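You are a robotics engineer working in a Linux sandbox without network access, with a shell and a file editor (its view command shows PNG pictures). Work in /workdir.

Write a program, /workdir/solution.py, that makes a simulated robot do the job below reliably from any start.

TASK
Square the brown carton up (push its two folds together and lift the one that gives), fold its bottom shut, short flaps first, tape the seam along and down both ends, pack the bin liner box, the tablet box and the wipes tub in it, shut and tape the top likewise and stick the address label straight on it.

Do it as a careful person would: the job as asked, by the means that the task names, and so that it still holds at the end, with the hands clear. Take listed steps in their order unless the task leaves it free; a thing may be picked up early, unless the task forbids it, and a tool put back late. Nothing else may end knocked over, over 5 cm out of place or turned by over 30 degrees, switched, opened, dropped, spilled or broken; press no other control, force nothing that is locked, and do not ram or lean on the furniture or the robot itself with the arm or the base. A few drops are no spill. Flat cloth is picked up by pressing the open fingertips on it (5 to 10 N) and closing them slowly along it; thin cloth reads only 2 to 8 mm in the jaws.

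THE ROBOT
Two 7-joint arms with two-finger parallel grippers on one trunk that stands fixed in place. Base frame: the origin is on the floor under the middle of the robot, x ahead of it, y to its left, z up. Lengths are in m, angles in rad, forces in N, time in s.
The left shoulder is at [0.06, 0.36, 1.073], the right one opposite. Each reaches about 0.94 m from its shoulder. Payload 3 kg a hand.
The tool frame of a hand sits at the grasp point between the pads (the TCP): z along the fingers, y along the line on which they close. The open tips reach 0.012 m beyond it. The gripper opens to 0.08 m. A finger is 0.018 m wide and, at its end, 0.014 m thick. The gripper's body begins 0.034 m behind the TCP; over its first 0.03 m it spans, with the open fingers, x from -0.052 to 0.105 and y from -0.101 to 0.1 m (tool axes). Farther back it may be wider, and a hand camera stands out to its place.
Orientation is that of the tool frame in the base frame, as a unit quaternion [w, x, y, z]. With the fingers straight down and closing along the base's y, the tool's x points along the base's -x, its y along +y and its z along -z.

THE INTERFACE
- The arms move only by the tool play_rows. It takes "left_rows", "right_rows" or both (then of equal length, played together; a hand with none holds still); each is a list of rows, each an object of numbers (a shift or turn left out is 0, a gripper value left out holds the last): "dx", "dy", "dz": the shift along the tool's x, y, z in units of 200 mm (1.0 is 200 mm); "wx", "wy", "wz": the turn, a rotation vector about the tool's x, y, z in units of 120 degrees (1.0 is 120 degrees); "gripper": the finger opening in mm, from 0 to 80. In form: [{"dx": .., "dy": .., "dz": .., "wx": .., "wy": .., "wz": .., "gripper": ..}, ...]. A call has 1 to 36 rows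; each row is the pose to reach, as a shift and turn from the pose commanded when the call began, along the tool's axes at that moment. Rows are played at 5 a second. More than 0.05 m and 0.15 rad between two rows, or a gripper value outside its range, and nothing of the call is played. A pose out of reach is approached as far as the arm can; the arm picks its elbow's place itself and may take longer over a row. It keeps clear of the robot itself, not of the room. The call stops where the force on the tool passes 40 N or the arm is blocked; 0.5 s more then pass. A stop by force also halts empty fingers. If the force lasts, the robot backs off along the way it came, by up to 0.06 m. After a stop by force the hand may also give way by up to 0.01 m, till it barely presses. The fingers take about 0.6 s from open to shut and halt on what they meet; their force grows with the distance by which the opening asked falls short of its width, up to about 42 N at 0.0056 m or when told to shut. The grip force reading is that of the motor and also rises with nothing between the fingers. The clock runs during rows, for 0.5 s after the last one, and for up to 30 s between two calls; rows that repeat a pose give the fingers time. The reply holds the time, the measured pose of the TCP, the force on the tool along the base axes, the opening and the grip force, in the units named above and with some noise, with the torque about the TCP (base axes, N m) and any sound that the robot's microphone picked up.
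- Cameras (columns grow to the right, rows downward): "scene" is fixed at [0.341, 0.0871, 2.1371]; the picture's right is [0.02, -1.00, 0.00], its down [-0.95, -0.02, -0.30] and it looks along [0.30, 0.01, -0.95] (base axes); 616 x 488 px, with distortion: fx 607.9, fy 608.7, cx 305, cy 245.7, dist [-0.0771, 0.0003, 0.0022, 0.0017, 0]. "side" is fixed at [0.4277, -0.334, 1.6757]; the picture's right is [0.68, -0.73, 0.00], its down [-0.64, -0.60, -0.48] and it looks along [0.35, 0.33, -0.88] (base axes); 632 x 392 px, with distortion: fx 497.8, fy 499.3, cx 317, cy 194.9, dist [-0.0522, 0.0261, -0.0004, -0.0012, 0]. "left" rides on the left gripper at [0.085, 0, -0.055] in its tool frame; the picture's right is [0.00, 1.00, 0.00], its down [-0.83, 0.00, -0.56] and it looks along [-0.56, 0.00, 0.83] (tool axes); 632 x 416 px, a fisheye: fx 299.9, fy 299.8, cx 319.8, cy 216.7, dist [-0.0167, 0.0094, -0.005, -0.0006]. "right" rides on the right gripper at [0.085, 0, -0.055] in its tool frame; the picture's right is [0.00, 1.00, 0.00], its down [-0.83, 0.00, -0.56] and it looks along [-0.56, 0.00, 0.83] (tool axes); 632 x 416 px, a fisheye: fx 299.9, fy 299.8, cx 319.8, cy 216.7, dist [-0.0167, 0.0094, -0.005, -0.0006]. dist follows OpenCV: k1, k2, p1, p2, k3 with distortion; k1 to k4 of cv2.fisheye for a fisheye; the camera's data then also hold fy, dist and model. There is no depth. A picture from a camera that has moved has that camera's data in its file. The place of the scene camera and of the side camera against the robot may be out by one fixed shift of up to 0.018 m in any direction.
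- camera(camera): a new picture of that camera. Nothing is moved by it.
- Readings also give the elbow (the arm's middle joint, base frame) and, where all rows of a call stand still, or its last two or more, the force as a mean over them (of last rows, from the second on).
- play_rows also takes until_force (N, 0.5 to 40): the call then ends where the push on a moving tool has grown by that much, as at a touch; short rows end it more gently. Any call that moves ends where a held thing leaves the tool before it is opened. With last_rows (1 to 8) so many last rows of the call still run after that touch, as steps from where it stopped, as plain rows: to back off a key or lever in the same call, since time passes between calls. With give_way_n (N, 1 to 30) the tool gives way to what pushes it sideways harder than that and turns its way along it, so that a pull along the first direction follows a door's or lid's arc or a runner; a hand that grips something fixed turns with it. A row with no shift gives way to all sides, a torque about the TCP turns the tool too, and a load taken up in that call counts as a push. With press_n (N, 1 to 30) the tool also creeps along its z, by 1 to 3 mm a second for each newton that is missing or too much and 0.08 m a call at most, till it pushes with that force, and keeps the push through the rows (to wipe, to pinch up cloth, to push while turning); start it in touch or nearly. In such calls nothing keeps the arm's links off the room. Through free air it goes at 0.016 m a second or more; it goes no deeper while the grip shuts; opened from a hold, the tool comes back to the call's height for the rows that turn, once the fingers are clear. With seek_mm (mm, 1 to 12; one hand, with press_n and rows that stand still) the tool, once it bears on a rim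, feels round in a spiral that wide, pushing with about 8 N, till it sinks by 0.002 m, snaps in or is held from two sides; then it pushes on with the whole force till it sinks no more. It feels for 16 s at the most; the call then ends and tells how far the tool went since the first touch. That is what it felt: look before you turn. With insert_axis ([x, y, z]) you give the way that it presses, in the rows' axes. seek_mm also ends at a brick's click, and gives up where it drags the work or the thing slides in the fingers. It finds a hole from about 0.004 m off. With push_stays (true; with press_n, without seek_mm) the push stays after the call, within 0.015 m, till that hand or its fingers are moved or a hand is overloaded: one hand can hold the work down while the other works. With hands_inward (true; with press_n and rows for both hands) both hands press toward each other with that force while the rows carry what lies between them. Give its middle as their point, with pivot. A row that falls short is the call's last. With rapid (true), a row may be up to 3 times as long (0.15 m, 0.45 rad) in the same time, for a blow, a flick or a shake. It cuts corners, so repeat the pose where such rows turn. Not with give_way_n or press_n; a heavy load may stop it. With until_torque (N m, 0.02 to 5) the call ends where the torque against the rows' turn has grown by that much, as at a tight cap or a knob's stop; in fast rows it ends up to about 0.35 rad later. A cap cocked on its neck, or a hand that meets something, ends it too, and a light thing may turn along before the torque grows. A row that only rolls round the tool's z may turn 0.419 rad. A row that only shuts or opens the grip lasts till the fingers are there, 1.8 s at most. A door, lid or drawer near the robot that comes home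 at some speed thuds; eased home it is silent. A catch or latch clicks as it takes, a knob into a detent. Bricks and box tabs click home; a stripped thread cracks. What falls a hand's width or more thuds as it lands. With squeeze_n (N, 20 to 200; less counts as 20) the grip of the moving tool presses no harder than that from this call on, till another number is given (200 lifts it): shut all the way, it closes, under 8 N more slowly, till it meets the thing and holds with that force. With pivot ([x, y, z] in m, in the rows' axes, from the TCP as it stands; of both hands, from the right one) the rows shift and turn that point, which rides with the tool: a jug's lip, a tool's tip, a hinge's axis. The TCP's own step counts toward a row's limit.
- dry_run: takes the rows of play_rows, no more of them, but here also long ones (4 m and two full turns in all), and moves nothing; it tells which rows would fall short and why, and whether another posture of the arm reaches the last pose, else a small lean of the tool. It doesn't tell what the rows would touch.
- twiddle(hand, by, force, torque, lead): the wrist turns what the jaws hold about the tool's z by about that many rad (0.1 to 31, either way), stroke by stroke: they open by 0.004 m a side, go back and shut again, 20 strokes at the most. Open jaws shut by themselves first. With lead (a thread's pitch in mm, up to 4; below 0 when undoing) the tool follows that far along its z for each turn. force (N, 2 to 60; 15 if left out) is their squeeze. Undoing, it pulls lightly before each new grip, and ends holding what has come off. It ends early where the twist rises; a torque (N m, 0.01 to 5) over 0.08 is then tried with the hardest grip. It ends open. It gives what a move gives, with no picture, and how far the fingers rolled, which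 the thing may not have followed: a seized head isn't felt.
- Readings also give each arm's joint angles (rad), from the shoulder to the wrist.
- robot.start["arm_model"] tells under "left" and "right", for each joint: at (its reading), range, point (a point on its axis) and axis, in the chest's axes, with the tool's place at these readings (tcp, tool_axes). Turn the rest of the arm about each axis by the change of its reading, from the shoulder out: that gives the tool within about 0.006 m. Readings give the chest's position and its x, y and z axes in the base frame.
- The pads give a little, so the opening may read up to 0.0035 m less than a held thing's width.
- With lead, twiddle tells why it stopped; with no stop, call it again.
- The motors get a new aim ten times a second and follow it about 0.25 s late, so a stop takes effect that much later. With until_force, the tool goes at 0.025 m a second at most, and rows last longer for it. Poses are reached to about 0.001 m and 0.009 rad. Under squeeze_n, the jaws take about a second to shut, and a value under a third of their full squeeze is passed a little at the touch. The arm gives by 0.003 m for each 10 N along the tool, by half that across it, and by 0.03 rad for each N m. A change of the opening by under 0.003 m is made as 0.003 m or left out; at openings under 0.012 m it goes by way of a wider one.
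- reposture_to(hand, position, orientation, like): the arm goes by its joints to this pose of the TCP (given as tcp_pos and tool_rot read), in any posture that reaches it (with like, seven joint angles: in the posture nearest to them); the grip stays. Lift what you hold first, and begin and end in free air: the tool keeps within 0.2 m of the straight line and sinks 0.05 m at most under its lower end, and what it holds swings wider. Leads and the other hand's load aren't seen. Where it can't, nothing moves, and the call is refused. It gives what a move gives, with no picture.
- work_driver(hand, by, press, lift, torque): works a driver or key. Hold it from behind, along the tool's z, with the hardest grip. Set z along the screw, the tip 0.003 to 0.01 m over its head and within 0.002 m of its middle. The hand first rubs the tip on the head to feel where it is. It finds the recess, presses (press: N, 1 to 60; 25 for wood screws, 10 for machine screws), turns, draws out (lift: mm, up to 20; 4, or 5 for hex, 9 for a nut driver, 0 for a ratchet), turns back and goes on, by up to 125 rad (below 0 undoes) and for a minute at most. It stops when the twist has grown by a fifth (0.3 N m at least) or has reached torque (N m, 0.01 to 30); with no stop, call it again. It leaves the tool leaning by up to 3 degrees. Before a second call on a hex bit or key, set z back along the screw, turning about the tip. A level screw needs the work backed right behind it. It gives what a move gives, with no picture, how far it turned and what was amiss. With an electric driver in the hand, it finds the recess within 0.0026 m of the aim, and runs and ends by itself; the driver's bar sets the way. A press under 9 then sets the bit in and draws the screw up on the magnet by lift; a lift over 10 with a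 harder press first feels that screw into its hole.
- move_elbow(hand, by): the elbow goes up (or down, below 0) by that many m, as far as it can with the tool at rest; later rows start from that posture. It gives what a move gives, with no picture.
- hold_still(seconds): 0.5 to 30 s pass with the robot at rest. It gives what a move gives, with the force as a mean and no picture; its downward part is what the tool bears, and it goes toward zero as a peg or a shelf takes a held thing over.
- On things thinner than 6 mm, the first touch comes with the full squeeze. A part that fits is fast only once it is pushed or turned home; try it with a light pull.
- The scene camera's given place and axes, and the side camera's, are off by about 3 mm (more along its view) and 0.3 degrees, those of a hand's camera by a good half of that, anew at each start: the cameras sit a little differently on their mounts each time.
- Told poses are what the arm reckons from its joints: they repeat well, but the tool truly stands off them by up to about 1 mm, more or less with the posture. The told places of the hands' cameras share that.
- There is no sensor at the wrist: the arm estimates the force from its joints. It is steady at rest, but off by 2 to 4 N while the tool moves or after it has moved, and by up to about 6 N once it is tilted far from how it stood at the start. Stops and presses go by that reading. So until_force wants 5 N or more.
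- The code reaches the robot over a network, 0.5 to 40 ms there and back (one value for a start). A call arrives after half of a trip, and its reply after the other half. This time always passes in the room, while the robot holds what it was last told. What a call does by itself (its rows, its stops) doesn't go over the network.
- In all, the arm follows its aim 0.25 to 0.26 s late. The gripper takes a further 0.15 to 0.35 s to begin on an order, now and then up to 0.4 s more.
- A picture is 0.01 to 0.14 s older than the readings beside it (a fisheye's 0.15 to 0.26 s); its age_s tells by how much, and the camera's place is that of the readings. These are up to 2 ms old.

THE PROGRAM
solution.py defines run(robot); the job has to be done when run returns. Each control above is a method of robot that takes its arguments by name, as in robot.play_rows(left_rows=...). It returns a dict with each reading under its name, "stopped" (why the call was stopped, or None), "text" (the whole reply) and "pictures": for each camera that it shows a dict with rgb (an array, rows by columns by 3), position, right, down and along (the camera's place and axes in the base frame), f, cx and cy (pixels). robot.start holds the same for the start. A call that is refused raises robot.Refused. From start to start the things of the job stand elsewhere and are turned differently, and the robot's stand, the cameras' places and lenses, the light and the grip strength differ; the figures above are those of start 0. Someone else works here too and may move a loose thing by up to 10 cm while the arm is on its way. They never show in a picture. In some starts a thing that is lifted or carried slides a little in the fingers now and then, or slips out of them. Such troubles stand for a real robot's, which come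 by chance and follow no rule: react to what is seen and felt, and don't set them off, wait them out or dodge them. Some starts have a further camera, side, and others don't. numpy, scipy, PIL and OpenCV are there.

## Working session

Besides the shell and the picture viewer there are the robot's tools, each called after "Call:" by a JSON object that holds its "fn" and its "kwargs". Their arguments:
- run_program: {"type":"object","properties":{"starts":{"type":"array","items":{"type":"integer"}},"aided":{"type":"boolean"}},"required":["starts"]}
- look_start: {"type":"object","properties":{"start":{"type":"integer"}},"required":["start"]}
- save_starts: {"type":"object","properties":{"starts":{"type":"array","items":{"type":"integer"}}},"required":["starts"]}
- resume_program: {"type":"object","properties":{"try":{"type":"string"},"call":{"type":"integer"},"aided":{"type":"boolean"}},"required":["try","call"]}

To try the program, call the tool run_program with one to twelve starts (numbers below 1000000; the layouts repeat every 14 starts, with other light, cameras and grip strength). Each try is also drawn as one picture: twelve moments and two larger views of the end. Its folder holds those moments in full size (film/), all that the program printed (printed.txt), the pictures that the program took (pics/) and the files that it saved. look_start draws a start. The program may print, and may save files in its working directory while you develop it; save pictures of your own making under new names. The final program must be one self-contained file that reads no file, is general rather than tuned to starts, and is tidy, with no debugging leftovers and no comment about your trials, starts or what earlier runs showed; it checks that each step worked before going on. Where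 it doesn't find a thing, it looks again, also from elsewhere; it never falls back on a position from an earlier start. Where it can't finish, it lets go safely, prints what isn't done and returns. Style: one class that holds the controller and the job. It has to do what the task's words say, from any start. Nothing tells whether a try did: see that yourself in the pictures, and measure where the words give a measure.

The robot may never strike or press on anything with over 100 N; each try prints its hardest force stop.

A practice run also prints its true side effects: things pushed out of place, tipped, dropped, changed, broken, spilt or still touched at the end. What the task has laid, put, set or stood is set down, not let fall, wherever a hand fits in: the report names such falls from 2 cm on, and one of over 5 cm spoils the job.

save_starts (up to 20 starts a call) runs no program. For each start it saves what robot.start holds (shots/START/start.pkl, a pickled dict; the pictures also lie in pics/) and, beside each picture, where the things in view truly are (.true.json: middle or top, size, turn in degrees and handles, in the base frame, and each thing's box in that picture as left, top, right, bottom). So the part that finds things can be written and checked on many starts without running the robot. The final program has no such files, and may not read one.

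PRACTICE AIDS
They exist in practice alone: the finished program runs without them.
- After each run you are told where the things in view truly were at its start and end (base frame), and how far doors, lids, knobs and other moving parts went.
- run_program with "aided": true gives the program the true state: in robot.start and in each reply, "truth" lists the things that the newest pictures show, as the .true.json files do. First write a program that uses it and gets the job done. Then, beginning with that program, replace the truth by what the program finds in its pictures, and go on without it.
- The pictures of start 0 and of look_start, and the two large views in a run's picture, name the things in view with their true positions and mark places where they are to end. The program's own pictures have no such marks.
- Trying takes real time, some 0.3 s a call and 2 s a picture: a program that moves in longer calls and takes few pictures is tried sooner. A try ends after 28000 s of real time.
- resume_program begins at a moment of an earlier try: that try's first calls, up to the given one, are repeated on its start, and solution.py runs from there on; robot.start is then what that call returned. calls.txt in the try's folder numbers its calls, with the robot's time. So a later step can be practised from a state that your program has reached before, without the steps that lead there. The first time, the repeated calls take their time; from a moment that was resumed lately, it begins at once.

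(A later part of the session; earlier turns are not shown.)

```bash
cd /workdir/dev; cat p/b_ctl.py p/c_goods.py
```

```text
class CartonPacker:
    """The controller of both arms and the job that they do."""

    def __init__(self, robot):
        self.robot = robot
        self.state = dict(robot.start)
        self.aim = {hand: self.pose(hand) for hand in SIDE}
        self.mounts = {hand: np.zeros(6) for hand in SIDE}
        self.places = {}
        self.carton = np.array([0.68, -0.04, -90, 2])
        self.top = TABLE + 0.01
        self.bench = None
        self.hold = GUN_HOLD
        self.put_down = None

    # The arms

    def pose(self, hand):
        w, x, y, z = self.state[hand + "_tool_rot"]
        return np.array(self.state[hand + "_tcp_pos"]), Rotation.from_quat([x, y, z, w]).as_matrix()

    def force(self, hand):
        return np.array(self.state[hand + "_force"])

    def opening(self, hand):
        return self.state[hand + "_gripper_width"]

    def in_step(self, paths, step, swing):
        """Cut the hands' paths into rows such that the hands pass their n-th poses together."""
        count = max(map(len, paths.values()))
        ways = {hand: np.array([np.r_[position, split(hand, axes)]
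                                for position, axes in [self.aim[hand], *path] + path[-1:] * (count - len(path))])
                for hand, path in paths.items()}
        legs = np.diff(list(ways.values()), axis=1)
        needed = np.maximum(np.linalg.norm(legs[..., :3], axis=2) / step,
                            (np.linalg.norm(legs[..., 3:5], axis=2) + np.abs(legs[..., 5])) / swing)
        stages = np.concatenate([np.linspace(i, i + 1, int(n) + 2)[1:] for i, n in enumerate(needed.max(0))])
        rows = {hand: np.column_stack([np.interp(stages, range(count + 1), c) for c in way.T]) for hand, way in ways.items()}
        return {hand: [(row[:3], join(row[3:])) for row in rows[hand]] for hand in paths}

    def row(self, hand, pose, grip):
        position, axes = self.aim[hand]
        numbers = np.r_[axes.T @ (pose[0] - position) / 0.2,
                        Rotation.from_matrix(axes.T @ pose[1]).as_rotvec(degrees=True) / 120]
        row = dict(zip(("dx", "dy", "dz", "wx", "wy", "wz"), numbers.tolist()))
        return row if grip is None else {**row, "gripper": float(np.clip(grip * 1000, 0, 80))}

    def play(self, paths, grips=None, step=0.045, swing=8.0, **options):
        """Lead the hands through their lists of poses. Tells whether a touch that was asked for ended it."""
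        poses = self.in_step(paths, step, swing)
        for first in range(0, max(map(len, poses.values())), 36):
            part = {hand: poses[hand][first:first + 36] for hand in poses}
            rows = {hand + "_rows": [self.row(hand, pose, (grips or {}).get(hand)) for pose in part[hand]] for hand in part}
            self.state.update(self.robot.play_rows(**rows, **options))
            stopped = self.state["stopped"]
            strayed = stopped or "press_n" in options or "out of reach" in self.state["text"]
            self.aim.update({hand: self.pose(hand) if strayed else part[hand][-1] for hand in part})
            if stopped and "until_force" in options:
                return True
            if stopped:
                raise RuntimeError(f"the arm was stopped: {stopped}")
        return False

    def play_both(self, moments, **options):
        return self.play({hand: [moment[hand] for moment in moments] for hand in moments[0]}, **options)

    def nudge(self, hand, by, **options):
        return self.play({hand: [shifted(self.aim[hand], by)]}, **options)

    def jaws(self, hand, opening, **options):
        self.play({hand: [self.aim[hand]]}, {hand: opening}, **options)
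        return self.opening(hand)

    def release(self, hand, opening):
        self.put_down = None
        self.jaws(hand, opening, squeeze_n=200)

    def wait(self, seconds):
        self.state.update(self.robot.hold_still(seconds=seconds))

    def settle(self, paths, grips=None, **options):
        """Go through poses in free air, come to rest, and reckon further moves from where the hands then are."""
        count = max(map(len, paths.values())) + 2
        self.play({hand: path + path[-1:] * (count - len(path)) for hand, path in paths.items()}, grips, **options)
        self.aim.update({hand: self.pose(hand) for hand in paths})
        if any(np.linalg.norm(self.aim[hand][0] - path[-1][0]) > 0.015 for hand, path in paths.items()):
            raise RuntimeError("a pose is out of reach")

    def travel(self, goals, grips=None, over=None):
        """Go up, across and down; by default high enough to pass the carton."""
        over = over or max(self.top + FLAP + 0.06, 0.93)
        lifted = lambda pose: (spot(pose[0], max(pose[0][2], over)), pose[1])
        self.settle({hand: [lifted(self.aim[hand]), lifted(goal), goal] for hand, goal in goals.items()}, grips)

    # Looking

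    def picture(self, hand):
        picture = develop(self.robot.camera(camera=hand)["pictures"][hand])
        return {**remounted(picture, self.mounts[hand]), "hand": hand}

    def pictures_from(self, goals):
        self.travel(goals, {hand: 0.08 for hand in goals})
        return [self.picture(hand) for hand in goals]

    def front_views(self, z):
        return {hand: (spot(self.carton, z) + Y * side * 0.14 - X * 0.12, DOWN) for hand, side in SIDE.items()}

    def side_views(self, z, ahead=0.0):
        return {hand: (spot(self.carton, z) + Y * side * 0.17 + X * ahead, leaning(Y * side, 15)) for hand, side in SIDE.items()}

    def match_carton(self, pictures, shape, guesses, spread):
        """Fit the carton where it is thought to be, else wherever its colour shows."""
        masks = [paint(picture, "brown") for picture in pictures]
        best = match(pictures, masks, shape, guesses, np.array(spread, float))
        middles = [point for p, m in zip(pictures, masks) for point in patches(p, m, (TABLE + self.top) / 2)[:1]]
        if best[1] > 0.8 or not middles:
            return best
        others = [np.r_[np.mean(middles, 0)[:2], guesses[0][2] + yaw, guesses[0][3:]] for yaw in (0, 25, -25, 55, -55, 90)]
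        return max(best, match(pictures, masks, shape, others, np.array(spread, float)), key=lambda result: result[1])

    def find_carton(self, shape, guesses, spread, front=False):
        for rise, ahead in ((0.16, 0), (0.18, 0.04), (0.23, -0.05)):
            z = max(self.top, 0.84) + rise
            pictures = self.pictures_from(self.front_views(z)) if front else []
            pictures += self.pictures_from(self.side_views(z, ahead))
            place, score = self.match_carton(pictures, shape, guesses, spread)
            if score > 0.72:
                self.carton = place
                return pictures
        raise RuntimeError("the carton isn't found as it should be")

    def find_tube(self, *angles):
        """Find the lying carton, opened by about one of these angles."""
        guesses = [np.r_[self.carton[:3], angle] for angle in angles]
        pictures = self.find_carton(lambda place, _: tube_shape(place), guesses, (0.05, 0.05, 20, 0.3 if angles == (2,) else 15))
        self.top = TABLE + 2 * CARD + WIDTH * sin(self.carton[3])
        return pictures

    def find_standing(self, long_flaps, short_flaps, front=False):
        """Find the standing carton, with each flap folded in by about one of these angles."""
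        guesses = [np.r_[self.carton[:4], angles] for angles in itertools.product(long_flaps, long_flaps, short_flaps, short_flaps)]
        doubts = [0.1 if flaps == (90,) else 8 for flaps in (long_flaps, long_flaps, short_flaps, short_flaps)]
        return self.find_carton(lambda place, _: carton_shape(place, self.top), guesses, (0.05, 0.05, 20, 3, *doubts), front)

    def spot_thing(self, name, picture):
        """Look for a loose thing in one picture and note its place. Tells whether it is there."""
        mask = paint(picture, TONES[name])
        guesses = [self.places[name]] if name in self.places else []
        if name == GUN:
            guesses += [np.r_[(point - heading(yaw) * ahead)[:2], yaw] for point in patches(picture, mask, 0.8)
                        for yaw in (0, 45, -45) for ahead in (0, 0.126)]
        elif name == TUB:
            guesses += [np.r_[point[:2], 0] for point in patches(picture, paint(picture, "yellow"), 0.79)]
        else:
            z = TABLE + SIZES[name][2] * (1 if name == LABEL else 0.6)
            guesses += [np.r_[point[:2], yaw] for point in patches(picture, mask, z) for yaw in (0, 45, -45, 90)]
        place, score = match([picture], [mask], lambda place, _: thing_shape(name, place), guesses, np.array([0.03, 0.03, 30]))
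        if score > 0.65:
            self.places[name] = np.r_[place[:2], wrap(place[2], 360 if name == GUN else 180)]
        return score > 0.65

    def survey(self, hand, names):
        """Find loose things on that hand's side of the table, from one place after another."""
        for x, y, z in ((0.6, 0.32, 1.1), (0.7, 0.42, 1.05), (0.66, 0.18, 1.07), (0.54, 0.3, 1.0)):
            if names:
                picture, = self.pictures_from({hand: (np.array([x, y * SIDE[hand], z]), leaning(-X, 8))})
                names = [name for name in names if not self.spot_thing(name, picture)]
        if names:
            raise RuntimeError("not found: " + ", ".join(names))

    def calibrate(self, pictures):
        """Learn how the cameras sit on their mounts from several views of the flat carton."""
        def shape(numbers, picture):
            true = remounted(picture, numbers[4:10] if picture["hand"] == LEFT else numbers[10:])
            return [picture["position"] + (corners - true["position"]) @ true["axes"].T @ picture["axes"]
                    for corners in tube_shape(numbers)]

        numbers, score = match(pictures, [paint(picture, "brown") for picture in pictures], shape,
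                               [np.r_[self.carton, np.zeros(12)]],
                               np.array([0.01, 0.01, 3, 0.3] + ([0.2] * 3 + [0.002] * 3) * 2), reach=6)
        if score > 0.85:
            self.carton = numbers[:4]
            self.mounts = {LEFT: numbers[4:10], RIGHT: numbers[10:]}
        return score > 0.85

    def slot_shade(self, pictures, yaw):
        """How bright the carton is where the slots between its flaps are if the fold towards yaw gives."""
        line = spot(self.carton, TABLE + 0.01) + np.outer(np.r_[-0.115:-0.06:8j, 0.06:0.115:8j], heading(yaw + 90))
        shades = []
        for picture in pictures:
            values = [sample(picture, line - heading(yaw) * offset)[2].mean() for offset in np.arange(0.028, 0.043, 0.001)]
            shades.append(min(values) / max(*values, 1e-3))
        return np.mean(shades)

    def find_everything(self):
        for _ in range(3):
            pictures = self.find_tube(2)
            pictures += self.pictures_from(self.front_views(1.09))
            pictures += self.pictures_from(self.side_views(0.9))
            if self.calibrate(pictures):
                break
        self.carton[2] = wrap(min(self.carton[2], self.carton[2] + 180, key=lambda yaw: self.slot_shade(pictures[:4], yaw)))
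        self.survey(LEFT, [LINER, TABLET, TUB, LABEL])
        self.survey(RIGHT, [GUN])

    # The goods

    def obstacles(self, but):
        boxes = [box for name, place in self.places.items() if name != but for box in footprints(name, place)]
        if self.top < TABLE + 0.05:
            return boxes + [(spot(self.carton), self.carton[2], (LENGTH + WIDTH) / 2, HALF_TUBE, 0.012)]
        return boxes + [(spot(self.carton), self.carton[2], HALF_LENGTH, 0.135, self.top + FLAP - TABLE)]

    def merit(self, name, place, grip):
        """How well the left hand can take a thing at that place with that grip; below zero if it can't."""
        pose = grasp_pose(name, place, grip)
        wrist = pose[0] - 0.21 * pose[1][:, 2]
        roll = split(LEFT, pose[1])[2] - np.degrees(np.arctan2(wrist[1] - 0.36, wrist[0] - 0.06))
        reach = max(stretch(LEFT, shifted(pose, UP * rise)) for rise in (0, 0.2))
        if not -210 < roll < 110 or reach > 0.717:
            return -1.0
        width = grip_width(name, grip)
        points = hand_points(pose, min(width + 0.024, 0.08))
        space = min(room(points, self.obstacles(name)), points[:, 2].min() - TABLE, 0.015) - 0.004
        doubt = 30 * max(reach - 0.685, 0) + abs(grip[2]) / 8 + grip[1] / 100 + 30 * abs(grip[3]) + 8 * (width > 0.07)
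        return space / (1 + doubt)

    def packing_grips(self, name):
        return [(twist, PACKING[name][2], 0, 0, 0.007) for twist in range(0, 360, 30 if name == TUB else 180)]

    def moving_grips(self, name):
        twists = range(0, 360, {TUB: 30, TABLET: 90, LINER: 180}[name])
        shifts = (0, -0.02, 0.02) if name == LINER else (0,)
        return list(itertools.product(twists, (0, 15, 30, 40, 50), (0, -12, 12), shifts, (0.005, -0.002)))

    def best_grip(self, name, place, grips):
        merit, grip = max((self.merit(name, place, grip), grip) for grip in grips)
        return grip if merit > 0 else None

    def pick(self, name, grips):
        """Take a thing with the best of these grips and lift it. Gives that grip, or None if none is free."""
        for _ in tries(f"the {name} can't be picked up", 5):
            place = self.places[name]
            grip = self.best_grip(name, place, grips)
            if grip is None:
                return None
            pose, width = grasp_pose(name, place, grip), grip_width(name, grip)
            picture, = self.pictures_from({LEFT: shifted(pose, UP * 0.07)})
            if not self.spot_thing(name, picture):
                self.survey(LEFT, [name])
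                continue
            if name == TUB:
                self.places[name][2] = place[2]
            self.places[name][2] = place[2] + wrap(self.places[name][2] - place[2], 180)
            if np.linalg.norm((self.places[name] - place) * (1, 1, 0.001)) > 0.012:
                continue
            pose = grasp_pose(name, self.places[name], grip)
            self.play({LEFT: [shifted(pose, UP * 0.045)] * 4}, {LEFT: width + 0.024})
            blocked = self.play({LEFT: [pose]}, step=0.01, until_force=9)
            if not blocked and abs(self.jaws(LEFT, 0, squeeze_n=25) - width) < 0.006:
                self.put_down = lambda: self.set_down(name, self.places[name], grip)
                self.nudge(LEFT, UP * 0.03, step=0.01)
                self.nudge(LEFT, UP * 0.1, step=0.03)
                return grip
            self.jaws(LEFT, width + 0.024)
            self.nudge(LEFT, UP * 0.08, step=0.02)

    def free_place(self, name, grip):
        """The roomiest place clear of the bench from which the thing can be packed."""
        boxes, best = self.obstacles(name), (0.0, self.places[name])
        enough = min(0.002, 0.8 * self.merit(name, self.places[name], grip))
        for place in itertools.product(np.arange(0.6, 0.81, 0.03), np.arange(self.bench + 0.32, 0.45, 0.03), range(0, 360, 30)):
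            outline = lattice(*((-size / 2, size / 2) for size in SIZES[name][:2]), (0, 0)) @ turn(UP, -place[2])
            space = min(room(outline + spot(place), boxes), 0.06) - 0.015
            worth = space / (1 + np.linalg.norm((place - self.places[name])[:2]) + abs(wrap(place[2] - self.places[name][2])) / 500)
            if worth > best[0] and self.merit(name, place, grip) > enough:
                if max(self.merit(name, place, other) for other in self.packing_grips(name)) > 0.006:
                    best = (worth, np.array(place))
        return best[1]

    def set_down(self, name, place, grip):
        pose = grasp_pose(name, place, grip)
        self.travel({LEFT: shifted(pose, UP * 0.04)})
        self.play({LEFT: [shifted(pose, -UP * 0.003)]}, step=0.003, until_force=6)
        self.release(LEFT, grip_width(name, grip) + 0.024)
        self.nudge(LEFT, UP * 0.08, step=0.02)
        self.places[name] = place

    def move_aside(self, name):
        grip = self.pick(name, self.moving_grips(name))
        if grip is None:
            raise RuntimeError(f"there is no room to take the {name}")
        self.set_down(name, self.free_place(name, grip), grip)

    def packing_pose(self, name, share, rise):
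        """The pose with the thing this high over its place, and this share of the way from the carton's middle."""
        left, near, lean, tilt, edge, floor = PACKING[name]
        tilted = turn(self.left, tilt * share)
        position = self.on(left, near * share - edge, rise - floor) + tilted @ (self.near * edge + UP * (SIZES[name][2] - 0.007))
        return position, tilted @ leaning(self.left, lean, -1)

    def is_packed(self, name):
        """Look into the carton for a thing, lying below the rim."""
        picture, = self.pictures_from({LEFT: self.packing_pose(TABLET, 0, 0.23)})
        mask = np.uint8(paint(picture, "pale" if name == TUB else TONES[name]) & picture["free"])
        rows, columns = np.nonzero(cv2.erode(mask, np.ones((15, 15) if name == TUB else (3, 3))))
        seen = (ground(picture, np.column_stack([columns, rows]), self.top) - spot(self.carton)) @ turn(UP, self.carton[2])
        return np.sum((np.abs(seen[:, 0]) < LENGTH / 2) & (np.abs(seen[:, 1]) < WIDTH / 2)) > 150

    def pack(self, name):
        for _ in tries(f"the {name} can't be taken as the carton needs it"):
            grip = self.pick(name, self.packing_grips(name))
            if grip is not None:
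                break
            self.move_aside(name)
        above, final = self.packing_pose(name, 0, 0.2), self.packing_pose(name, 1, 0)
        self.travel({LEFT: shifted(above, self.left * 0.25)})
        self.settle({LEFT: [above]})
        way = [(0, 0.06), *((share, 0.06 - 0.052 * share) for share in np.linspace(0, 1, 9)[1:])]
        if not self.play({LEFT: [self.packing_pose(name, *stage) for stage in way]}, step=0.01, until_force=10):
            self.play({LEFT: [final]}, step=0.003, until_force=6)
        if self.aim[LEFT][0][2] > final[0][2] + 0.025:
            raise RuntimeError(f"the {name} doesn't go into the carton")
        self.release(LEFT, grip_width(name, grip) + 0.012)
        way = [(1, 0.025), *((share, 0.09 - 0.065 * share) for share in np.linspace(1, 0, 7)[1:]), (0, 0.21)]
        self.play({LEFT: [self.packing_pose(name, *stage) for stage in way]}, step=0.03)

    def pack_goods(self):
        self.find_standing((-42,), (0,))
        self.travel({RIGHT: (np.array([0.6, -0.42, 1.05]), DOWN)})
        for name in (LINER, TABLET, TUB):
            for _ in tries(f"the {name} isn't in the carton"):
                if name not in self.places or self.is_packed(name):
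                    break
                self.nudge(LEFT, self.left * 0.25)
                self.pack(name)
            self.places.pop(name, None)
        self.nudge(LEFT, self.left * 0.25)
```

```bash
cd /workdir/dev; cat p/d_square.py p/e_flaps.py p/z_run.py
```

```text
    # Squaring and turning the carton

    def clear_bench(self):
        """Choose where to work, clear of the tape gun, and move the goods that are in the way there."""
        across = -Y * np.sign(sin(-self.carton[2]))
        middle = spot((BENCH_X, 0))
        fold = middle - across * (LENGTH + WIDTH) / 2
        poses = [backstop_pose(fold - across * 0.008, across, 2), backstop_pose(fold + across * 0.065, across, 58, 0.0238),
                 hook_pose(fold + across * 0.008, across, 2), hook_pose(fold + across * 0.08, across, 20),
                 *clasp_poses(middle + UP * 0.052, Y, HALF_WIDTH + 0.025, -35, 46).values()]
        swept = np.vstack([hand_points(pose, 0.08) for pose in poses]
                          + [middle + lattice((-HALF_TUBE, HALF_TUBE), (-0.185, 0.185), (0, 0))])

        def lack(name, y):
            return max(0.012 - room(swept + Y * y, footprints(name, self.places[name])), 0)

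        def cost(y):
            return 1000 * lack(GUN, y) + sum(lack(name, y) > 0 for name in PACKING) + 25 * abs(y + 0.06)

        self.bench = min(np.arange(-0.11, 0.001, 0.005), key=cost)
        for name in (TUB, TABLET, LINER):
            if lack(name, self.bench) > 0:
                self.move_aside(name)

    def drag_to_bench(self):
        """Slide the flat carton under the fingertips of one hand till it lies straight at the bench."""
        for attempt in tries("the flat carton can't be slid into place", 6):
            self.find_tube(2)
            offset, twist = spot((BENCH_X - 0.005, self.bench)) - spot(self.carton), wrap(90 - self.carton[2], 180)
            if np.linalg.norm(offset) < 0.006 + 0.001 * attempt and abs(twist) < 2 + 0.5 * attempt:
                return
            twist += np.clip(twist, -2, 2) * (np.linalg.norm(offset) < 0.02)
            hand, other = (LEFT, RIGHT) if self.carton[1] + offset[1] / 2 > -0.02 else (RIGHT, LEFT)
            axes = turn(UP, -twist) @ DOWN
            lever = turn(UP, -twist) @ (-0.03, 0.05 * SIDE[hand], 0)
            start = spot(self.carton, TABLE + 0.034) + lever
            self.travel({hand: (start, axes), other: shifted(self.aim[other], Y * SIDE[other] * 0.12)})
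            self.nudge(hand, -UP * 0.02, step=0.003, until_force=6)
            start = spot(start, self.aim[hand][0][2])
            way = [(start + offset * t + turn(UP, twist * t) @ lever - lever, turn(UP, twist * t) @ axes) for t in (0.35, 0.7, 1.07)]
            self.play({hand: way}, step=0.012, swing=4, press_n=5)
            self.nudge(hand, UP * 0.06)

    def lift_fold(self, back, hook, fold, across, start):
        """Push the two folds together, raise the one that gives and carry the carton a little way with it."""
        def both(stop_at, hook_at, angle):
            climb = np.interp(angle, (24, 60), (0, 0.004)) * (UP + across * cos(angle) / sin(angle))
            return {back: backstop_pose(fold + across * stop_at + climb, across, np.interp(angle, (24, 72), (2, 46))),
                    hook: hook_pose(fold + across * hook_at, across, angle)}

        self.travel({hand: shifted(pose, UP * 0.02) for hand, pose in both(-0.008, 0.008, start).items()}, {back: 0.04, hook: 0.08})
        self.play_both([both(-0.008, 0.008, start)], step=0.01)
        rest, closed, wanted = self.force(hook) - self.force(back), 0.0, np.interp(start, (6, 18, 30), (28, 6, 1))
        for _ in tries("the folds can't be pushed together", 8):
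            self.play_both([both(closed, -closed, start)] * 2)
            push = (self.force(hook) - self.force(back) - rest) @ across / 2
            if push > wanted:
                break
            closed += np.clip((wanted + 3 - push) * 0.0005, 0.001, 0.008)

        def stroke(angle, shift):
            inward = closed + 0.0005 * (min(np.interp(angle, (6, 18, 30), (push, 9, 2)), push) - push)
            return both(shift + inward, shift - inward, angle)

        carry = (spot((0, self.bench)) - spot((0, fold[1]))) @ across - 0.105
        self.play_both([stroke(angle, carry * np.interp(angle, (34, 64), (0, 1))) for angle in np.r_[3, 4.5, 6:74:2] if angle > start])
        self.play_both([stroke(angle, carry) for angle in range(70, 22, -4)] + [both(carry - 0.006, carry + 0.002, 20)])
        return fold + across * carry

    def push_over(self, back, hook, fold, across, start):
        """Bend the walls well past square and hold them there, so that they spring back to square."""
        def both(angle):
            reach = min(((height - CARD) * cos(angle) - CARD) / sin(angle) + behind for height, behind in ((0.0085, 0.0095), (0.0238, 0)))
            return {back: backstop_pose(fold + across * (0.001 + reach), across, 58, 0.0238),
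                    hook: hook_pose(fold, across, angle, np.interp(angle, (20, 60, 86, 100, 120), (0, 0.001, 0.009, 0.008, 0.001)))}

        self.settle({back: [backstop_pose(fold - across * 0.015, across, 2), backstop_pose(fold - across * 0.012, across, 58, 0.0238)]},
                    step=0.01, swing=7)
        self.play_both([both(start)], step=0.008)
        self.play_both([both(angle) for angle in np.arange(start, 87, 3)])
        self.play({back: [shifted(self.aim[back], UP * up - across * out) for up, out in ((0.005, 0.02), (0.16, 0.04))]}, step=0.035)
        self.play({hook: [both(angle)[hook] for angle in np.linspace(90, 134, 12)]})
        self.wait(25)
        self.play({hook: [hook_pose(fold, across, angle) for angle in np.linspace(130, 100, 10)]
                   + [hook_pose(fold + across * 0.01 * i, across, 100, -0.003 * i) for i in range(1, 8)]})

    def square(self):
        for _ in tries("the carton doesn't stay square", 4):
            self.find_tube(90, 2, 20, 45, 70)
            if abs(self.carton[3] - 90) < 8:
                return
            if self.carton[3] < 6:
                self.drag_to_bench()
            across, angle = heading(self.carton[2]), self.carton[3]
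            back, hook = (LEFT, RIGHT) if across[1] < 0 else (RIGHT, LEFT)
            fold = spot(self.carton) - across * (LENGTH + WIDTH * cos(angle)) / 2
            if angle < 30:
                fold, angle = self.lift_fold(back, hook, fold, across, angle), 20
            else:
                self.travel({back: backstop_pose(fold - across * 0.015, across, 2),
                             hook: hook_pose(fold + across * 0.012, across, angle)}, {back: 0.04, hook: 0.08})
            self.push_over(back, hook, fold, across, min(angle, 84))
            self.carton[:2], self.top = (fold + across * LENGTH / 2)[:2], TABLE + WIDTH + 2 * CARD

    def roll(self, yaw, half_span, lean, half, grip, way, goal):
        """Take the carton between both hands and roll it a quarter turn, away from the robot if way is 1.

        The hands face each other along yaw. half holds half the carton's depth and height before the roll,
        grip where the hands take it: ahead of its middle and above the table.
        """
        def clasp(share, gap, rise=0.0, pitch=None):
            axis = heading(yaw + (90 - yaw) * share)
            middle = spot(self.carton[:2] + (goal - self.carton[:2]) * share, TABLE + rise + half @ (sin(90 * share), cos(90 * share)))
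            middle += turn(axis, way * 90 * share) @ (np.cross(axis, UP) * grip[0] + UP * (grip[1] - half[1]))
            return clasp_poses(middle, axis, half_span + gap, 10 + way * (90 * share - 45) if pitch is None else pitch, lean)

        half, goal = np.array(half), np.array(goal)
        if self.aim[LEFT][0][2] > self.top + 0.1:
            self.travel(clasp(0, 0.025), {LEFT: 0.05, RIGHT: 0.05}, over=self.top + 0.12)
        else:
            self.settle({hand: [clasp(0, 0.025, pitch=pitch)[hand] for pitch in range(-35, 56, 15)] for hand in SIDE}, step=0.025)
        rest = self.force(LEFT) - self.force(RIGHT)
        self.play_both([clasp(0, -0.005)], step=0.008)
        if (self.force(LEFT) - self.force(RIGHT) - rest) @ heading(yaw) / 2 < 4:
            raise RuntimeError("the carton isn't between the hands")
        self.play_both([clasp(0, -0.005, 0.01)] + [clasp(share, -0.005, 0.02) for share in np.linspace(0, 1, 17)])
        self.play_both([clasp(1, -0.005, 0.001)], step=0.006)
        self.play_both([clasp(1, 0.025)], step=0.008)
        self.carton[:2] = goal

    def swing_to_bench(self):
        """Carry the open carton by a long flap till it stands at the bench with its seam pointing ahead."""
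        def pinch(place, rise):
            return spot(place, self.top + 0.066 + rise) - heading(place[2] + 90) * (WIDTH + CARD) / 2, turn(UP, place[2]) @ DOWN

        goal = np.array([BENCH_X, self.bench, 0])
        for _ in tries("the carton can't be set straight", 4):
            self.find_standing((0,), (0,))
            start = np.r_[self.carton[:2], wrap(self.carton[2] + 45, 180) - 45]
            if np.linalg.norm((start - goal)[:2]) < 0.012 and abs(start[2]) < 4:
                self.carton[2] = start[2]
                return
            self.travel({RIGHT: pinch(start, 0.05), LEFT: shifted(self.aim[LEFT], Y * 0.15)}, {RIGHT: 0.04})
            self.play({RIGHT: [pinch(start, 0)]}, step=0.02)
            if self.jaws(RIGHT, 0) > 0.0005:
                self.play({RIGHT: [pinch(start + (goal - start) * share, 0.02) for share in np.linspace(0, 1, 16)]}, step=0.01)
                self.play({RIGHT: [pinch(goal, 0)]}, step=0.005)
                self.carton[:3] = goal
            self.jaws(RIGHT, 0.03)

    def stand_bottom_up(self):
        self.find_tube(90)
        way = -np.sign(sin(self.carton[2]))
        self.roll(wrap(self.carton[2] - 90, 180) + 90, HALF_LENGTH, 42, (HALF_TUBE, HALF_WIDTH), (0, 0.11), way, (BENCH_X - 0.012, self.bench))
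        self.carton, self.top = np.r_[self.carton[:2], -90, 0], TABLE + WALL + FLAP - 0.0005

    def stand_upright(self):
        self.find_standing((90,), (90,))
        half, goal = (self.top - TABLE + CARD / 2) / 2, (BENCH_X, self.bench)
        self.roll(self.carton[2] + 90, HALF_WIDTH, 46, (HALF_LENGTH, half), (0, 0.125), -1, goal)
        self.roll(90, HALF_WIDTH, 46, (half, HALF_LENGTH), (-0.021, HALF_LENGTH), -1, goal)
        self.carton, self.top = np.r_[goal, 0, -self.carton[3]], TABLE + WALL + 0.0015

    # The flaps

    @property
    def left(self):
        return heading(self.carton[2] + 90)

    @property
    def near(self):
        return -heading(self.carton[2])

    def on(self, left, near, up):
        """A point counted from the middle of the standing carton's rim."""
        return spot(self.carton, self.top + up) + self.left * left + self.near * near

    def on_long_flap(self, side, angle, radius, face, axes, gap=0.0):
        """The pose that touches the outer (face 1) or inner (face -1) face of a long flap folded in by this angle."""
        out = self.left * side
        normal = face * (out * cos(angle) + UP * sin(angle))
        point = self.on(side * (WIDTH + CARD) / 2, 0, 0) + (UP * cos(angle) - out * sin(angle)) * radius
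        return touching(point + normal * (CARD / 2 + gap), normal, axes)

    def spread_long_flaps(self):
        """Bend both long flaps outward, out of the way of the short ones and of the goods, and take out any shear."""
        def both(angle, slide, gap=0.0):
            return {hand: shifted(self.on_long_flap(side, angle, 0.051, -1, leaning(self.left * side, 8), gap), self.near * side * slide)
                    for hand, side in SIDE.items()}

        for _ in tries("the long flaps don't stay open", 4):
            self.find_standing((0, -42), (0,), front=True)
            if max(self.carton[4:6]) < -28:
                return
            start, slide = min(max(self.carton[4:6]), 2), -0.09 * sin(self.carton[3]) * (self.top > TABLE + WIDTH)
            self.travel(both(start, 0, 0.012), {LEFT: 0, RIGHT: 0})
            self.play_both([both(angle, 0) for angle in np.linspace(start, -77, 12)] + [both(-77, slide * t) for t in (0.3, 0.6, 1)])
            self.wait(8)
            self.play_both([both(angle, slide) for angle in np.linspace(-68, -28, 4)])

    def crease_pose(self, end, angle, rise=0.0):
        """The shut fingertips bear on the free edge of the near (end 1) or far (end -1) short flap.

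        They stand askew to the edge, so that it can't slip in between them.
        """
        axes = turn(self.left, np.interp(angle, (20, 75), (-18, 0)) * (end < 0)) @ turn(UP, 18) @ leaning(-self.left, 12, -1)
        height = FLAP * cos(angle) + CARD / 2 * sin(angle) - np.interp(angle, (25, 45), (0.007, 0.005))
        height += 0.018 * np.tan(np.radians(max(angle - 90, 0)))
        return held_at(self.on(-0.012, end * ((LENGTH + CARD) / 2 - FLAP * sin(angle)), height + rise), axes, (-0.009, 0.004 * end, 0.012))

    def fold_short_flaps(self):
        for _ in tries("the short flaps don't stay down", 4):
            self.find_standing((-42,), (62, 0))
            if min(self.carton[6:8]) > 40:
                return
            self.nudge(LEFT, self.left * 0.1)
            for end, start in zip((-1, 1), self.carton[6:8]):
                if start < 40:
                    self.travel({RIGHT: self.crease_pose(end, start, 0.008)}, {RIGHT: 0}, over=self.top + FLAP + 0.05)
                    self.play({RIGHT: [self.crease_pose(end, angle) for angle in np.linspace(start, 108, 18)]})
                    self.wait(8)
                    self.play({RIGHT: [self.crease_pose(end, angle) for angle in np.linspace(100, 50, 5)]})

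    def push_pose(self, hand, angle, gap=0.0):
        if hand == LEFT:
            axes = leaning(self.left, np.interp(angle, (-30, 60, 90), (75, 70, 52)))
            return self.on_long_flap(1, angle, np.interp(angle, (-15, 40), (0.071, 0.055)), 1, axes, gap)
        return self.on_long_flap(-1, angle, 0.058, 1, leaning(-self.left, np.interp(angle, (-40, 20), (60, 42)), -1), gap)

    def fold_long_flaps(self):
        """Hold both short flaps flat with the right hand, fold the left long flap on them, then the right one."""
        def hold(height):
            return held_at(self.on(-0.02, 0, height), leaning(-self.left, 28, -1), (-0.009, 0, 0.012))

        def push(hand, first, last, count):
            self.play({hand: [self.push_pose(hand, angle) for angle in np.linspace(first, last, count)]})

        def outside(hand):
            return shifted(self.push_pose(hand, -40, 0.02), self.left * SIDE[hand] * 0.035)

        self.find_standing((-42, 52), (62,))
        self.travel({LEFT: outside(LEFT), RIGHT: hold(0.045)}, {LEFT: 0, RIGHT: 0.08})
        self.play({LEFT: [self.push_pose(LEFT, -40, 0.012)], RIGHT: [hold(-0.011)]}, step=0.008)
        push(LEFT, -40, 70, 25)
        position, axes = shifted(self.aim[RIGHT], UP * 0.02)
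        self.play({RIGHT: [(position, axes), (position - axes[:, 2] * 0.09, axes)]}, step=0.035)
        push(LEFT, 75, 94, 5)
        self.travel({RIGHT: outside(RIGHT)}, {RIGHT: 0}, over=self.top + FLAP + 0.04)
        self.play({RIGHT: [self.push_pose(RIGHT, -40, 0.012)]}, step=0.02)
        push(RIGHT, -40, 92, 20)
        self.wait(8)
        self.play({hand: [self.push_pose(hand, angle) for angle in np.linspace(86, 40, 6)] for hand in SIDE})
        self.play({hand: [shifted(self.aim[hand], UP * 0.07 + self.left * side * 0.08)] for hand, side in SIDE.items()})
        self.find_standing((52, -30), (90,))
        if min(self.carton[4:6]) < 35:
            raise RuntimeError("the long flaps don't stay down")

    # The tape

    def holding_gun(self, origin, axes):
        """The pose of the right hand that has the gun there."""
        return origin + axes @ (self.hold[0], 0, self.hold[1]), axes @ turn(Y, self.hold[2]) @ DOWN

    def gun_pose(self, rise):
        return self.holding_gun(spot(self.places[GUN], 0.779 + rise), turn(UP, self.places[GUN][2]))

    def roller_pose(self, near, up, lean=0.0):
        """The pose that has the gun's roller there, with the handle leaning towards the robot."""
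        axes = turn(self.left, -lean) @ np.column_stack([-UP, -self.near, -self.left])
        return self.holding_gun(self.on(0, near, up) - axes @ ROLLER, axes)

    def check_hold(self):
        """See how the gun has shifted in the jaws. Tells whether it can be worked with."""
        picture = self.picture(RIGHT)
        picture["free"][300:] = False
        picture["free"][350:412, 290:350] = True
        guesses = [np.r_[self.hold + change, 0, 0] for change in ((0, 0, 0), (0, 0, -10), (-0.04, 0, -5))]
        hold, score = match([picture], [paint(picture, "red")], lambda hold, _: handle_shape(hold, self.pose(RIGHT)),
                            guesses, np.array([0.01, 0.003, 6, 0.003, 1]))
        if score > 0.8:
            self.hold = np.r_[hold[0] - np.clip(hold[0] - GUN_HOLD[0], -0.003, 0.003), hold[1:3]]
        return score > 0.8

    def take_gun(self):
        for _ in tries("the tape gun can't be picked up", 5):
            place, self.hold = self.places[GUN], GUN_HOLD
            picture, = self.pictures_from({RIGHT: self.gun_pose(0.14)})
            if not self.spot_thing(GUN, picture):
                self.survey(RIGHT, [GUN])
            elif np.linalg.norm((self.places[GUN] - place) * (1, 1, 0.001)) < 0.02:
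                self.settle({RIGHT: [self.gun_pose(0.06)]}, {RIGHT: 0.036}, step=0.03)
                blocked = self.play({RIGHT: [self.gun_pose(0)]}, step=0.01, until_force=9)
                if not blocked and abs(self.jaws(RIGHT, 0) - 0.022) < 0.003:
                    self.put_down = self.put_gun_back
                    self.nudge(RIGHT, UP * 0.03, step=0.006)
                    self.nudge(RIGHT, UP * 0.22, step=0.03)
                    return
                self.jaws(RIGHT, 0.036)

    def put_gun_back(self):
        position, axes = self.aim[RIGHT]
        clear = spot(position - self.left * 0.1, max(position[2] + 0.03, 1.06))
        self.settle({RIGHT: [(clear, axes), (np.array([0.58, -0.33, 1.15]), axes), self.gun_pose(0.28), self.gun_pose(0.1)]}, step=0.035)
        self.check_hold()
        if not self.play({RIGHT: [self.gun_pose(0.012)]}, step=0.01, until_force=12):
            self.play({RIGHT: [self.gun_pose(-0.01)]}, step=0.004, until_force=7)
        self.release(RIGHT, 0.036)
        self.nudge(RIGHT, UP * 0.1)

    def run_roller(self, stages):
        """Lead the roller through these places. Tells whether tape was heard to come off the roll."""
        self.play({RIGHT: [self.roller_pose(*stage) for stage in stages]})
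        return "rip" in self.state["text"].partition("heard:")[2].partition("\n")[0]

    def lay_strip(self, tail):
        """Hold the flaps shut and run the gun up the far end, along the seam and down the near end."""
        def straddle(height):
            return self.on(0, 0.078, height + 0.012), facing(-UP, self.near)

        self.hold = GUN_HOLD
        self.travel({LEFT: straddle(0.06), RIGHT: self.gun_pose(0.2)}, {LEFT: 0.036})
        self.play({LEFT: [straddle(-0.003)]}, step=0.01)
        self.take_gun()
        start = self.roller_pose(-0.14, 0.1 - tail)
        self.settle({RIGHT: [(np.array([0.68, -0.36, 1.12]), self.aim[RIGHT][1]), (np.array([0.72, -0.3, 1.18]), start[1]), start]}, step=0.035)
        if not self.check_hold():
            raise RuntimeError("the tape gun has slipped")
        self.settle({RIGHT: [self.roller_pose(-0.14, up - tail) for up in (0.08, 0)]}, step=0.02)
        self.run_roller([(near, -tail) for near in (-0.134, -0.128, -0.124, -0.12, -0.117, -0.116, -0.116, -0.116)])
        corner = [(-0.1175, -0.005), (-0.119, 0.002), (-0.119, 0.009), (-0.117, 0.015), (-0.112, 0.018), (-0.104, 0.018)]
        if not self.run_roller([(-0.116, up) for up in np.linspace(0.005 - tail, -0.011, 8)] + corner
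                               + [(-0.102, 0.014), (-0.102, 0.012)] + [(near, 0.012) for near in np.linspace(-0.098, -0.065, 8)]):
            raise RuntimeError("the tape doesn't take")
        anchor = touching(self.on(0.052, 0.02, CARD / 2), UP, leaning(self.left, 45))
        self.nudge(LEFT, UP * 0.03)
        self.settle({LEFT: [shifted(anchor, (self.left + UP) * 0.06), shifted(anchor, UP * 0.01)]}, {LEFT: 0})
        self.play({LEFT: [shifted(anchor, -UP * 0.006)]}, step=0.005)
        self.run_roller([(near, 0.012) for near in np.linspace(-0.06, 0.09, 20)])
        self.run_roller([(0.09 + 0.01 * t, 0.012 - 0.003 * t, 55 * t) for t in np.linspace(0, 1, 14)[1:]])
        corner = [(0.105, 0.01, 55), (0.11, 0.012, 55), (0.117, 0.017, 58), (0.126, 0.015, 64), (0.131, 0.007, 71),
                  (0.132, -0.002, 78), (0.13, -0.007, 84), (0.125, -0.007, 84)]
        self.run_roller(corner + [(0.12, up, 84) for up in np.linspace(-0.007, -tail, 10)])
        self.run_roller([(0.12, -tail, lean) for lean in (77, 70, 63, 56, 50, 46, 46, 42, 42, 42)])
        self.run_roller([(near, -tail, 42) for near in np.linspace(0.125, 0.165, 6)])
        self.nudge(LEFT, self.left * 0.03 + UP * 0.06)
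        self.put_gun_back()

    def taped(self, picture, line):
        """Whether tape lies along these points: there the colour is fuller than on the card beside them."""
        outer, *inner, other = (sample(picture, line + self.left * offset)[1] for offset in (-0.05, -0.011, 0.011, 0.05))
        return np.mean(np.minimum(*inner) > (outer + other) / 2 + 0.07) > 0.85

    def seam_is_taped(self):
        self.find_standing((90, 52), (90,))
        self.nudge(LEFT, self.left * 0.15)
        results = []
        for end, aside, near, twist in ((1, -0.03, 0.15, 0), (-1, -0.05, -0.12, 160)):
            picture, = self.pictures_from({RIGHT: (self.on(aside, near, 0.1), turn(UP, self.carton[2] + twist) @ DOWN)})
            results += [self.taped(picture, [self.on(0, end * HALF_LENGTH, up) for up in np.linspace(-0.035, -0.008, 10)]),
                        self.taped(picture, [self.on(0, end * along, CARD) for along in np.linspace(0, 0.105, 20)])]
        self.travel({RIGHT: self.side_views(1.08)[RIGHT]})
        return all(results)

    def tape(self, tail):
        for _ in tries("the tape doesn't lie along the seam and down both ends"):
            self.find_standing((52, 90), (90,))
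            self.lay_strip(tail)
            if self.seam_is_taped():
                return

    # The label

    def take_label(self):
        """Pinch the end that stands out over the feeder and peel the label off."""
        for _ in tries("the label can't be taken", 4):
            place = self.places[LABEL]
            ahead = heading(place[2])
            picture, = self.pictures_from({LEFT: (spot(place, 0.96) - ahead * 0.12, leaning(-ahead, 15))})
            if not self.spot_thing(LABEL, picture):
                self.survey(LEFT, [LABEL])
                continue
            ahead = heading(self.places[LABEL][2])
            tips = spot(self.places[LABEL], TABLE + SIZES[LABEL][2]) - ahead * 0.044
            self.travel({LEFT: label_pose(tips - ahead * 0.04, ahead, 40)}, {LEFT: 0.03}, over=0.93)
            self.play({LEFT: [label_pose(tips, ahead, 40), label_pose(tips + UP * 0.009, ahead, 40)]}, step=0.008)
            self.jaws(LEFT, 0)
            self.nudge(LEFT, UP * 0.1, step=0.006)
            if self.opening(LEFT) > 0.0001:
                return

    def stick_label(self):
        """Let the hanging end of the label down on the left flap and lower the rest after it."""
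        self.find_standing((90,), (90,))
        self.take_label()
        ahead, end = -self.near, self.on(0.037, -0.052, 0.002)
        self.travel({LEFT: label_pose(end - ahead * 0.077 + UP * 0.09, ahead, 30)}, over=self.top + 0.13)
        self.wait(1)
        stages = ((0.077, 0.064, 30), (0.086, 0.05, 38), (0.092, 0.038, 48), (0.094, 0.03, 55))
        self.play({LEFT: [label_pose(end - ahead * back + UP * up, ahead, pitch) for back, up, pitch in stages]}, step=0.004, swing=3)
        self.jaws(LEFT, 0.014)
        self.nudge(LEFT, UP * 0.02 - ahead * 0.03, step=0.004)
        self.find_label()

    def find_label(self):
        """The place of the label on the carton."""
        def shape(place, _):
            return [corners + UP * (self.top + CARD / 2 - TABLE - SIZES[LABEL][2]) for corners in thing_shape(LABEL, place)]

        pictures, masks = self.find_standing((90,), (90,)), []
        lid = [block(self.on(0, 0, CARD / 2), self.near * LENGTH, self.left * WIDTH, UP * 0.001)]
        for picture in pictures:
            pixels = np.argwhere(np.ones_like(picture["free"]))[:, ::-1]
            inside = miss(picture, rays(picture, pixels), lid).reshape(picture["free"].shape) < 0
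            masks.append(filled(paint(picture, "pale") & inside, 300))
        guess = np.r_[self.on(0.037, 0, 0)[:2], self.carton[2]]
        place, score = match(pictures, masks, shape, [guess], np.array([0.03, 0.03, 20]))
        if score < 0.6:
            raise RuntimeError("the label isn't on the carton")
        return place

    def press_label(self):
        place = self.find_label()
        along = heading(place[2])
        middle, axes = spot(place, self.top), facing(-UP, -along)
        self.travel({LEFT: (middle + along * 0.045 + UP * 0.04, axes), RIGHT: shifted(self.aim[RIGHT], -Y * 0.15)}, {LEFT: 0.03})
        for ahead in np.linspace(0.045, -0.045, 4):
            self.play({LEFT: [(middle + along * ahead + UP * up, axes) for up in (0.025, 0.016, 0.012, 0.009, 0.009, 0.009)]})
            self.nudge(LEFT, UP * 0.016)
        if abs(self.find_label()[2] - self.carton[2]) > 6:
            raise RuntimeError("the label is askew")

    # The job

    def steps(self):
        return [("finding the things", self.find_everything),
                ("making room", self.clear_bench),
                ("squaring the carton", self.square),
                ("standing it bottom up", self.stand_bottom_up),
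                ("setting it straight", self.swing_to_bench),
                ("opening the long bottom flaps", self.spread_long_flaps),
                ("folding the short bottom flaps", self.fold_short_flaps),
                ("folding the long bottom flaps", self.fold_long_flaps),
                ("taping the bottom", lambda: self.tape(0.055)),
                ("turning the carton upright", self.stand_upright),
                ("setting it straight again", self.swing_to_bench),
                ("opening the long top flaps", self.spread_long_flaps),
                ("packing the goods", self.pack_goods),
                ("folding the short top flaps", self.fold_short_flaps),
                ("folding the long top flaps", self.fold_long_flaps),
                ("taping the top", lambda: self.tape(0.047)),
                ("sticking the label on", self.stick_label),
                ("pressing the label down straight", self.press_label)]

    def let_go(self):
        """Put down what is still held, open the hands and draw them back."""
        self.aim = {hand: self.pose(hand) for hand in SIDE}
        holder = RIGHT if self.put_down == self.put_gun_back else LEFT
        moves = [self.put_down] if self.put_down and self.opening(holder) > 0.01 else []
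        for hand in SIDE:
            moves.append(lambda hand=hand: self.release(hand, self.opening(hand) + 0.016))
        moves.append(lambda: self.play({hand: [shifted(pose, -pose[1][:, 2] * 0.05)] for hand, pose in self.aim.items()}, step=0.01))
        moves.append(lambda: self.play({hand: [(spot(position, max(position[2], 1.08)), axes)] for hand, (position, axes) in self.aim.items()}))
        for move in moves:
            self.attempt(move)

    def attempt(self, action):
        """Gives what went wrong, or None."""
        try:
            action()
        except (RuntimeError, self.robot.Refused) as trouble:
            return trouble
        return None

    def work(self):
        steps = self.steps()
        for index, (_, step) in enumerate(steps):
            for _ in range(3):
                trouble = self.attempt(step)
                if trouble is None:
                    break
                self.let_go()
            else:
                print(f"Given up because {trouble}. Not done: " + "; ".join(name for name, _ in steps[index:]))
                return
        print("The carton is packed, taped and labelled.")


def run(robot):
    CartonPacker(robot).work()
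```

```bash
cd /workdir; cat dev/hook.py; cat dev/mk.py; cat dev/lg.sh; cat dev/x_edge.py
```

```text
# ---------------- dev hook ----------------
import pickle, base64, sys as _sys, traceback
np.set_printoptions(precision=4, suppress=True, linewidth=220)
_log = open('log.txt', 'w', buffering=1)
def L(*a): print(*a, file=_log)
def _f(v, n=0): return '[' + ' '.join(f'{x:.{n}f}' for x in v) + ']'
def _who():
    fr = _sys._getframe(1); names = []
    while fr:
        n = fr.f_code.co_name
        if fr.f_lineno < HOOKLINE and n not in ('play', 'play_both', 'nudge', 'settle', 'work', 'run', '<listcomp>', '<lambda>', '<dictcomp>', 'picture', 'pictures_from') and fr.f_globals is globals(): names.append(f'{n}:{fr.f_lineno}')
        fr = fr.f_back
    return '<'.join(names[:2])
class Spy:
    def __init__(s, robot):
        s.r = robot; s.start = robot.start; s.Refused = robot.Refused; s.n = CALL0; s.T = {}; s.fresh = {}; s.last = dict(robot.start); s.job = None
    def __getattr__(s, name):
        fn = getattr(s.r, name)
        def call(**kw):
            s.n += 1
            try: r = fn(**kw)
            except s.Refused as e:
                L(s.n, name, _who(), 'REFUSED', e); raise
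            t = r.get('truth'); t = (t['things'] if isinstance(t, dict) else t) or []
            if name == 'camera':
                s.T.update({x['name']: x for x in t}); s.fresh.update({x['name']: s.n for x in t})
                pc = dict(r['pictures'][kw['camera']]); rgb = pc.pop('rgb')
                pickle.dump(dict(pic=pc, png=cv2.imencode('.png', rgb)[1], truth=t, mount=s.job.mounts.get(kw['camera']), carton=s.job.carton, top=s.job.top, places=s.job.places), open(f"c{s.n:03d}_{kw['camera']}.pkl", 'wb'))
                L(s.n, 'pic', kw['camera'], _who())
                return r
            s.last.update(r)
            hs = [h for h in SIDE if h + '_rows' in kw or kw.get('hand') == h] or list(SIDE)
            o = f"{s.n} t{r.get('time', 0):.0f} {_who()} {'' if name == 'play_rows' else name}"
            for h in hs:
                if h + '_tcp_pos' in r: o += f" |{h[0]} {_f(np.array(r[h + '_tcp_pos']) * 1000)} F{_f(r[h + '_force'], 1)} w{r[h + '_gripper_width'] * 1000:.1f} g{r[h + '_grip_force']:.0f} T{_f(r[h + '_ft_torque'], 2)} q{_f(r[h + '_joint angles'], 1)}"
            L(o)
            for l in r['text'].split('\n'):
                if l and not l.startswith(('left_', 'right_', 'time', 'chest', 'truth', 'left joints', 'right joints', 'stops so far', 'taken')): L('     >>', l[:200])
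            return r
        return call
class Dev(CartonPacker):
    def truth_carton(s):
        T = {n: t for n, t in s.robot.T.items() if s.robot.fresh[n] > s.robot.n - 3 and n.startswith('brown')}
        c = T.get('brown carton'); o = ''
        if c: o += f"front {c['centre']} yaw {c['yaw']} tilt {c['tilt']} "
        if 'brown carton inside' in T: o += f"inside {T['brown carton inside']['top']} "
        return o + ' '.join(f"{n.split()[2][0]}{n.split()[3][0].upper()}={t['now']}" for n, t in sorted(T.items(), key=lambda x: x[0].split()[::-1]) if 'now' in t and abs(t['now']) > 1)
    def match_carton(s, *a):
        r = super().match_carton(*a); L('   FIT', None if r[0] is None else (_f(r[0][:2] * 1000, 1), _f(r[0][2:], 1)), f'sc {r[1]:.2f}'); L('   TRUE', s.truth_carton()); return r
    def calibrate(s, *a):
        r = super().calibrate(*a); L('   CAL', r, s.carton, [_f(m * [1, 1, 1, 1e3, 1e3, 1e3], 2) for m in s.mounts.values()]); return r
    def check_hold(s):
        r = super().check_hold(); L('   HOLD', r, _f(s.hold * [1e3, 1e3, 1], 1), f'sc {LASTSCORE[0]:.2f}'); return r
    def taped(s, p, line):
        r = super().taped(p, line); L('   TAPED', r, _f([np.median(sample(p, line + s.left * o)[1]) for o in (-.05, -.011, .011, .05)], 2)); return r
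    def is_packed(s, n):
        r = super().is_packed(n); L('   PACKED', n, r); return r
    def find_label(s):
        try: r = super().find_label()
        finally: L(f'   LABEL sc {LASTSCORE[0]:.2f}', s.robot.T.get('address label'))
        L('   LABEL at', _f((spot(r) - spot(s.carton)) @ turn(UP, s.carton[2]) * 1000, 1), f'{r[2] - s.carton[2]:.1f}'); return r
    def slot_shade(s, p, yaw):
        r = super().slot_shade(p, yaw); L(f'   slot {yaw:.0f} {r:.2f}'); return r
    def spot_thing(s, name, picture):
        r = super().spot_thing(name, picture); t = s.robot.T.get('red tape gun' if name == GUN else name); o = f'   SPOT {name} {r} {s.places.get(name)} sc {LASTSCORE[0]:.2f}'
        if t and name in s.places:
            c = t['handles'][0] if name == GUN else t['centre']; p = s.places[name]
            o += f" err {_f((p[:2] - c[:2]) * 1000, 1)} {wrap(p[2] - t['yaw'] - 90 * (name == LABEL), 180):.1f} z{c[2]} tilt {t['tilt']}"
        L(o); return r
    def steps(s):
        def wrap_step(i, name, fn):
            def go():
                L(f'=== stage {i} {name} after call {s.robot.n}')
                if i not in _saved: _saved.add(i); pickle.dump((s.robot.n, {k: v for k, v in vars(s).items() if k not in ('robot', 'state')}), open(f'stage{i}.pkl', 'wb'))
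                try: fn()
                except RuntimeError as e: L('!!! TROUBLE', e); print('trouble in', name, ':', str(e)[:110]); raise
                except BaseException: L(traceback.format_exc()[-900:]); raise
            return go
        return [(n, wrap_step(i, n, f)) for i, (n, f) in enumerate(super().steps())][FIRST:LAST]
_saved = set(); LASTSCORE = [0]; _match = match
def match(*a, **k):
    r = _match(*a, **k); LASTSCORE[0] = r[1]; return r
def run(robot):
    spy = Spy(robot); job = Dev(spy); spy.job = job
    if STATE: vars(job).update(pickle.loads(base64.b64decode(STATE)))
    job.work()
    if 'experiment' in globals(): experiment(job)
    L('END', spy.n, spy.last['time'])
"""mk.py [last] [run_dir first] | mk.py final"""
import sys,glob,pickle,base64
src=''.join(open(f).read() for f in sorted(glob.glob('/workdir/dev/p/*.py')))
a=sys.argv[1:]
if a[:1]==['final']: open('/workdir/solution.py','w').write(src); sys.exit()
exp=''
if a and a[0].endswith('.py'): exp='\n'+open('/workdir/dev/'+a[0]).read(); a=a[1:]
last=int(a[0]) if a else 99; first=0; state=None; call=0
if len(a)>1:
    first=int(a[2]); call,st=pickle.load(open(f'{a[1]}/stage{first}.pkl','rb')); state=base64.b64encode(pickle.dumps(st)).decode(); print('resume at call',call)
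open('/workdir/solution.py','w').write(src+f'\nHOOKLINE={src.count(chr(10))}; FIRST={first}; LAST={last}; CALL0={call}; STATE={state!r}\n'+open('/workdir/dev/hook.py').read()+exp)
#!/bin/bash
# lg.sh run first_stage [last_stage] : compact log
awk -v a="=== stage $2 " -v b="=== stage $((${3:-$2}+1)) " 'index($0,a){p=1} index($0,b){p=0} p' /workdir/runs/$1/log.txt | sed -E 's/ q\[[^]]*\]//g; s/:[0-9]+<[a-z_<>]+:/:/; s/; the commanded pose.*//; s/the force on the tool changed by as much as was asked/touch/' | grep -v "^Trace\|File \"\|try: fn\|~~\|raise \| pic "
def experiment(job):
    job.find_standing((-42,), (0,)); job.nudge(LEFT, job.left * 0.1)
    for end in (1, -1):
        def pose(y0, dz):
            axes = turn(job.left, -18 * (end < 0)) @ turn(UP, 18) @ leaning(-job.left, 12, -1)
            return held_at(job.on(-0.012, end * (LENGTH + CARD) / 2, FLAP - 0.004 + dz), axes, (-0.009, y0 * end, 0.012))
        job.travel({RIGHT: pose(0, 0.01)}, {RIGHT: 0}, over=job.top + FLAP + 0.05)
        for y0 in (0, -0.004, 0.004, -0.008, 0.008, -0.012, 0.012):
            job.play({RIGHT: [pose(y0, 0.008)] * 3}); f0 = job.force(RIGHT); o = f'EDGE end {end} y0 {y0*1000:.0f}'
            for dz in (0.001, -0.001, -0.003, -0.005):
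                job.play({RIGHT: [pose(y0, dz)] * 3}); f = job.force(RIGHT) - f0; o += f' | {dz*1000:.0f}: in {f @ job.near * end:.1f} z {f[2]:.1f}'
            L(o + f' w{job.opening(RIGHT)*1000:.1f}'); job.play({RIGHT: [pose(y0, 0.008)]})
    job.find_standing((-42,), (0,))
```

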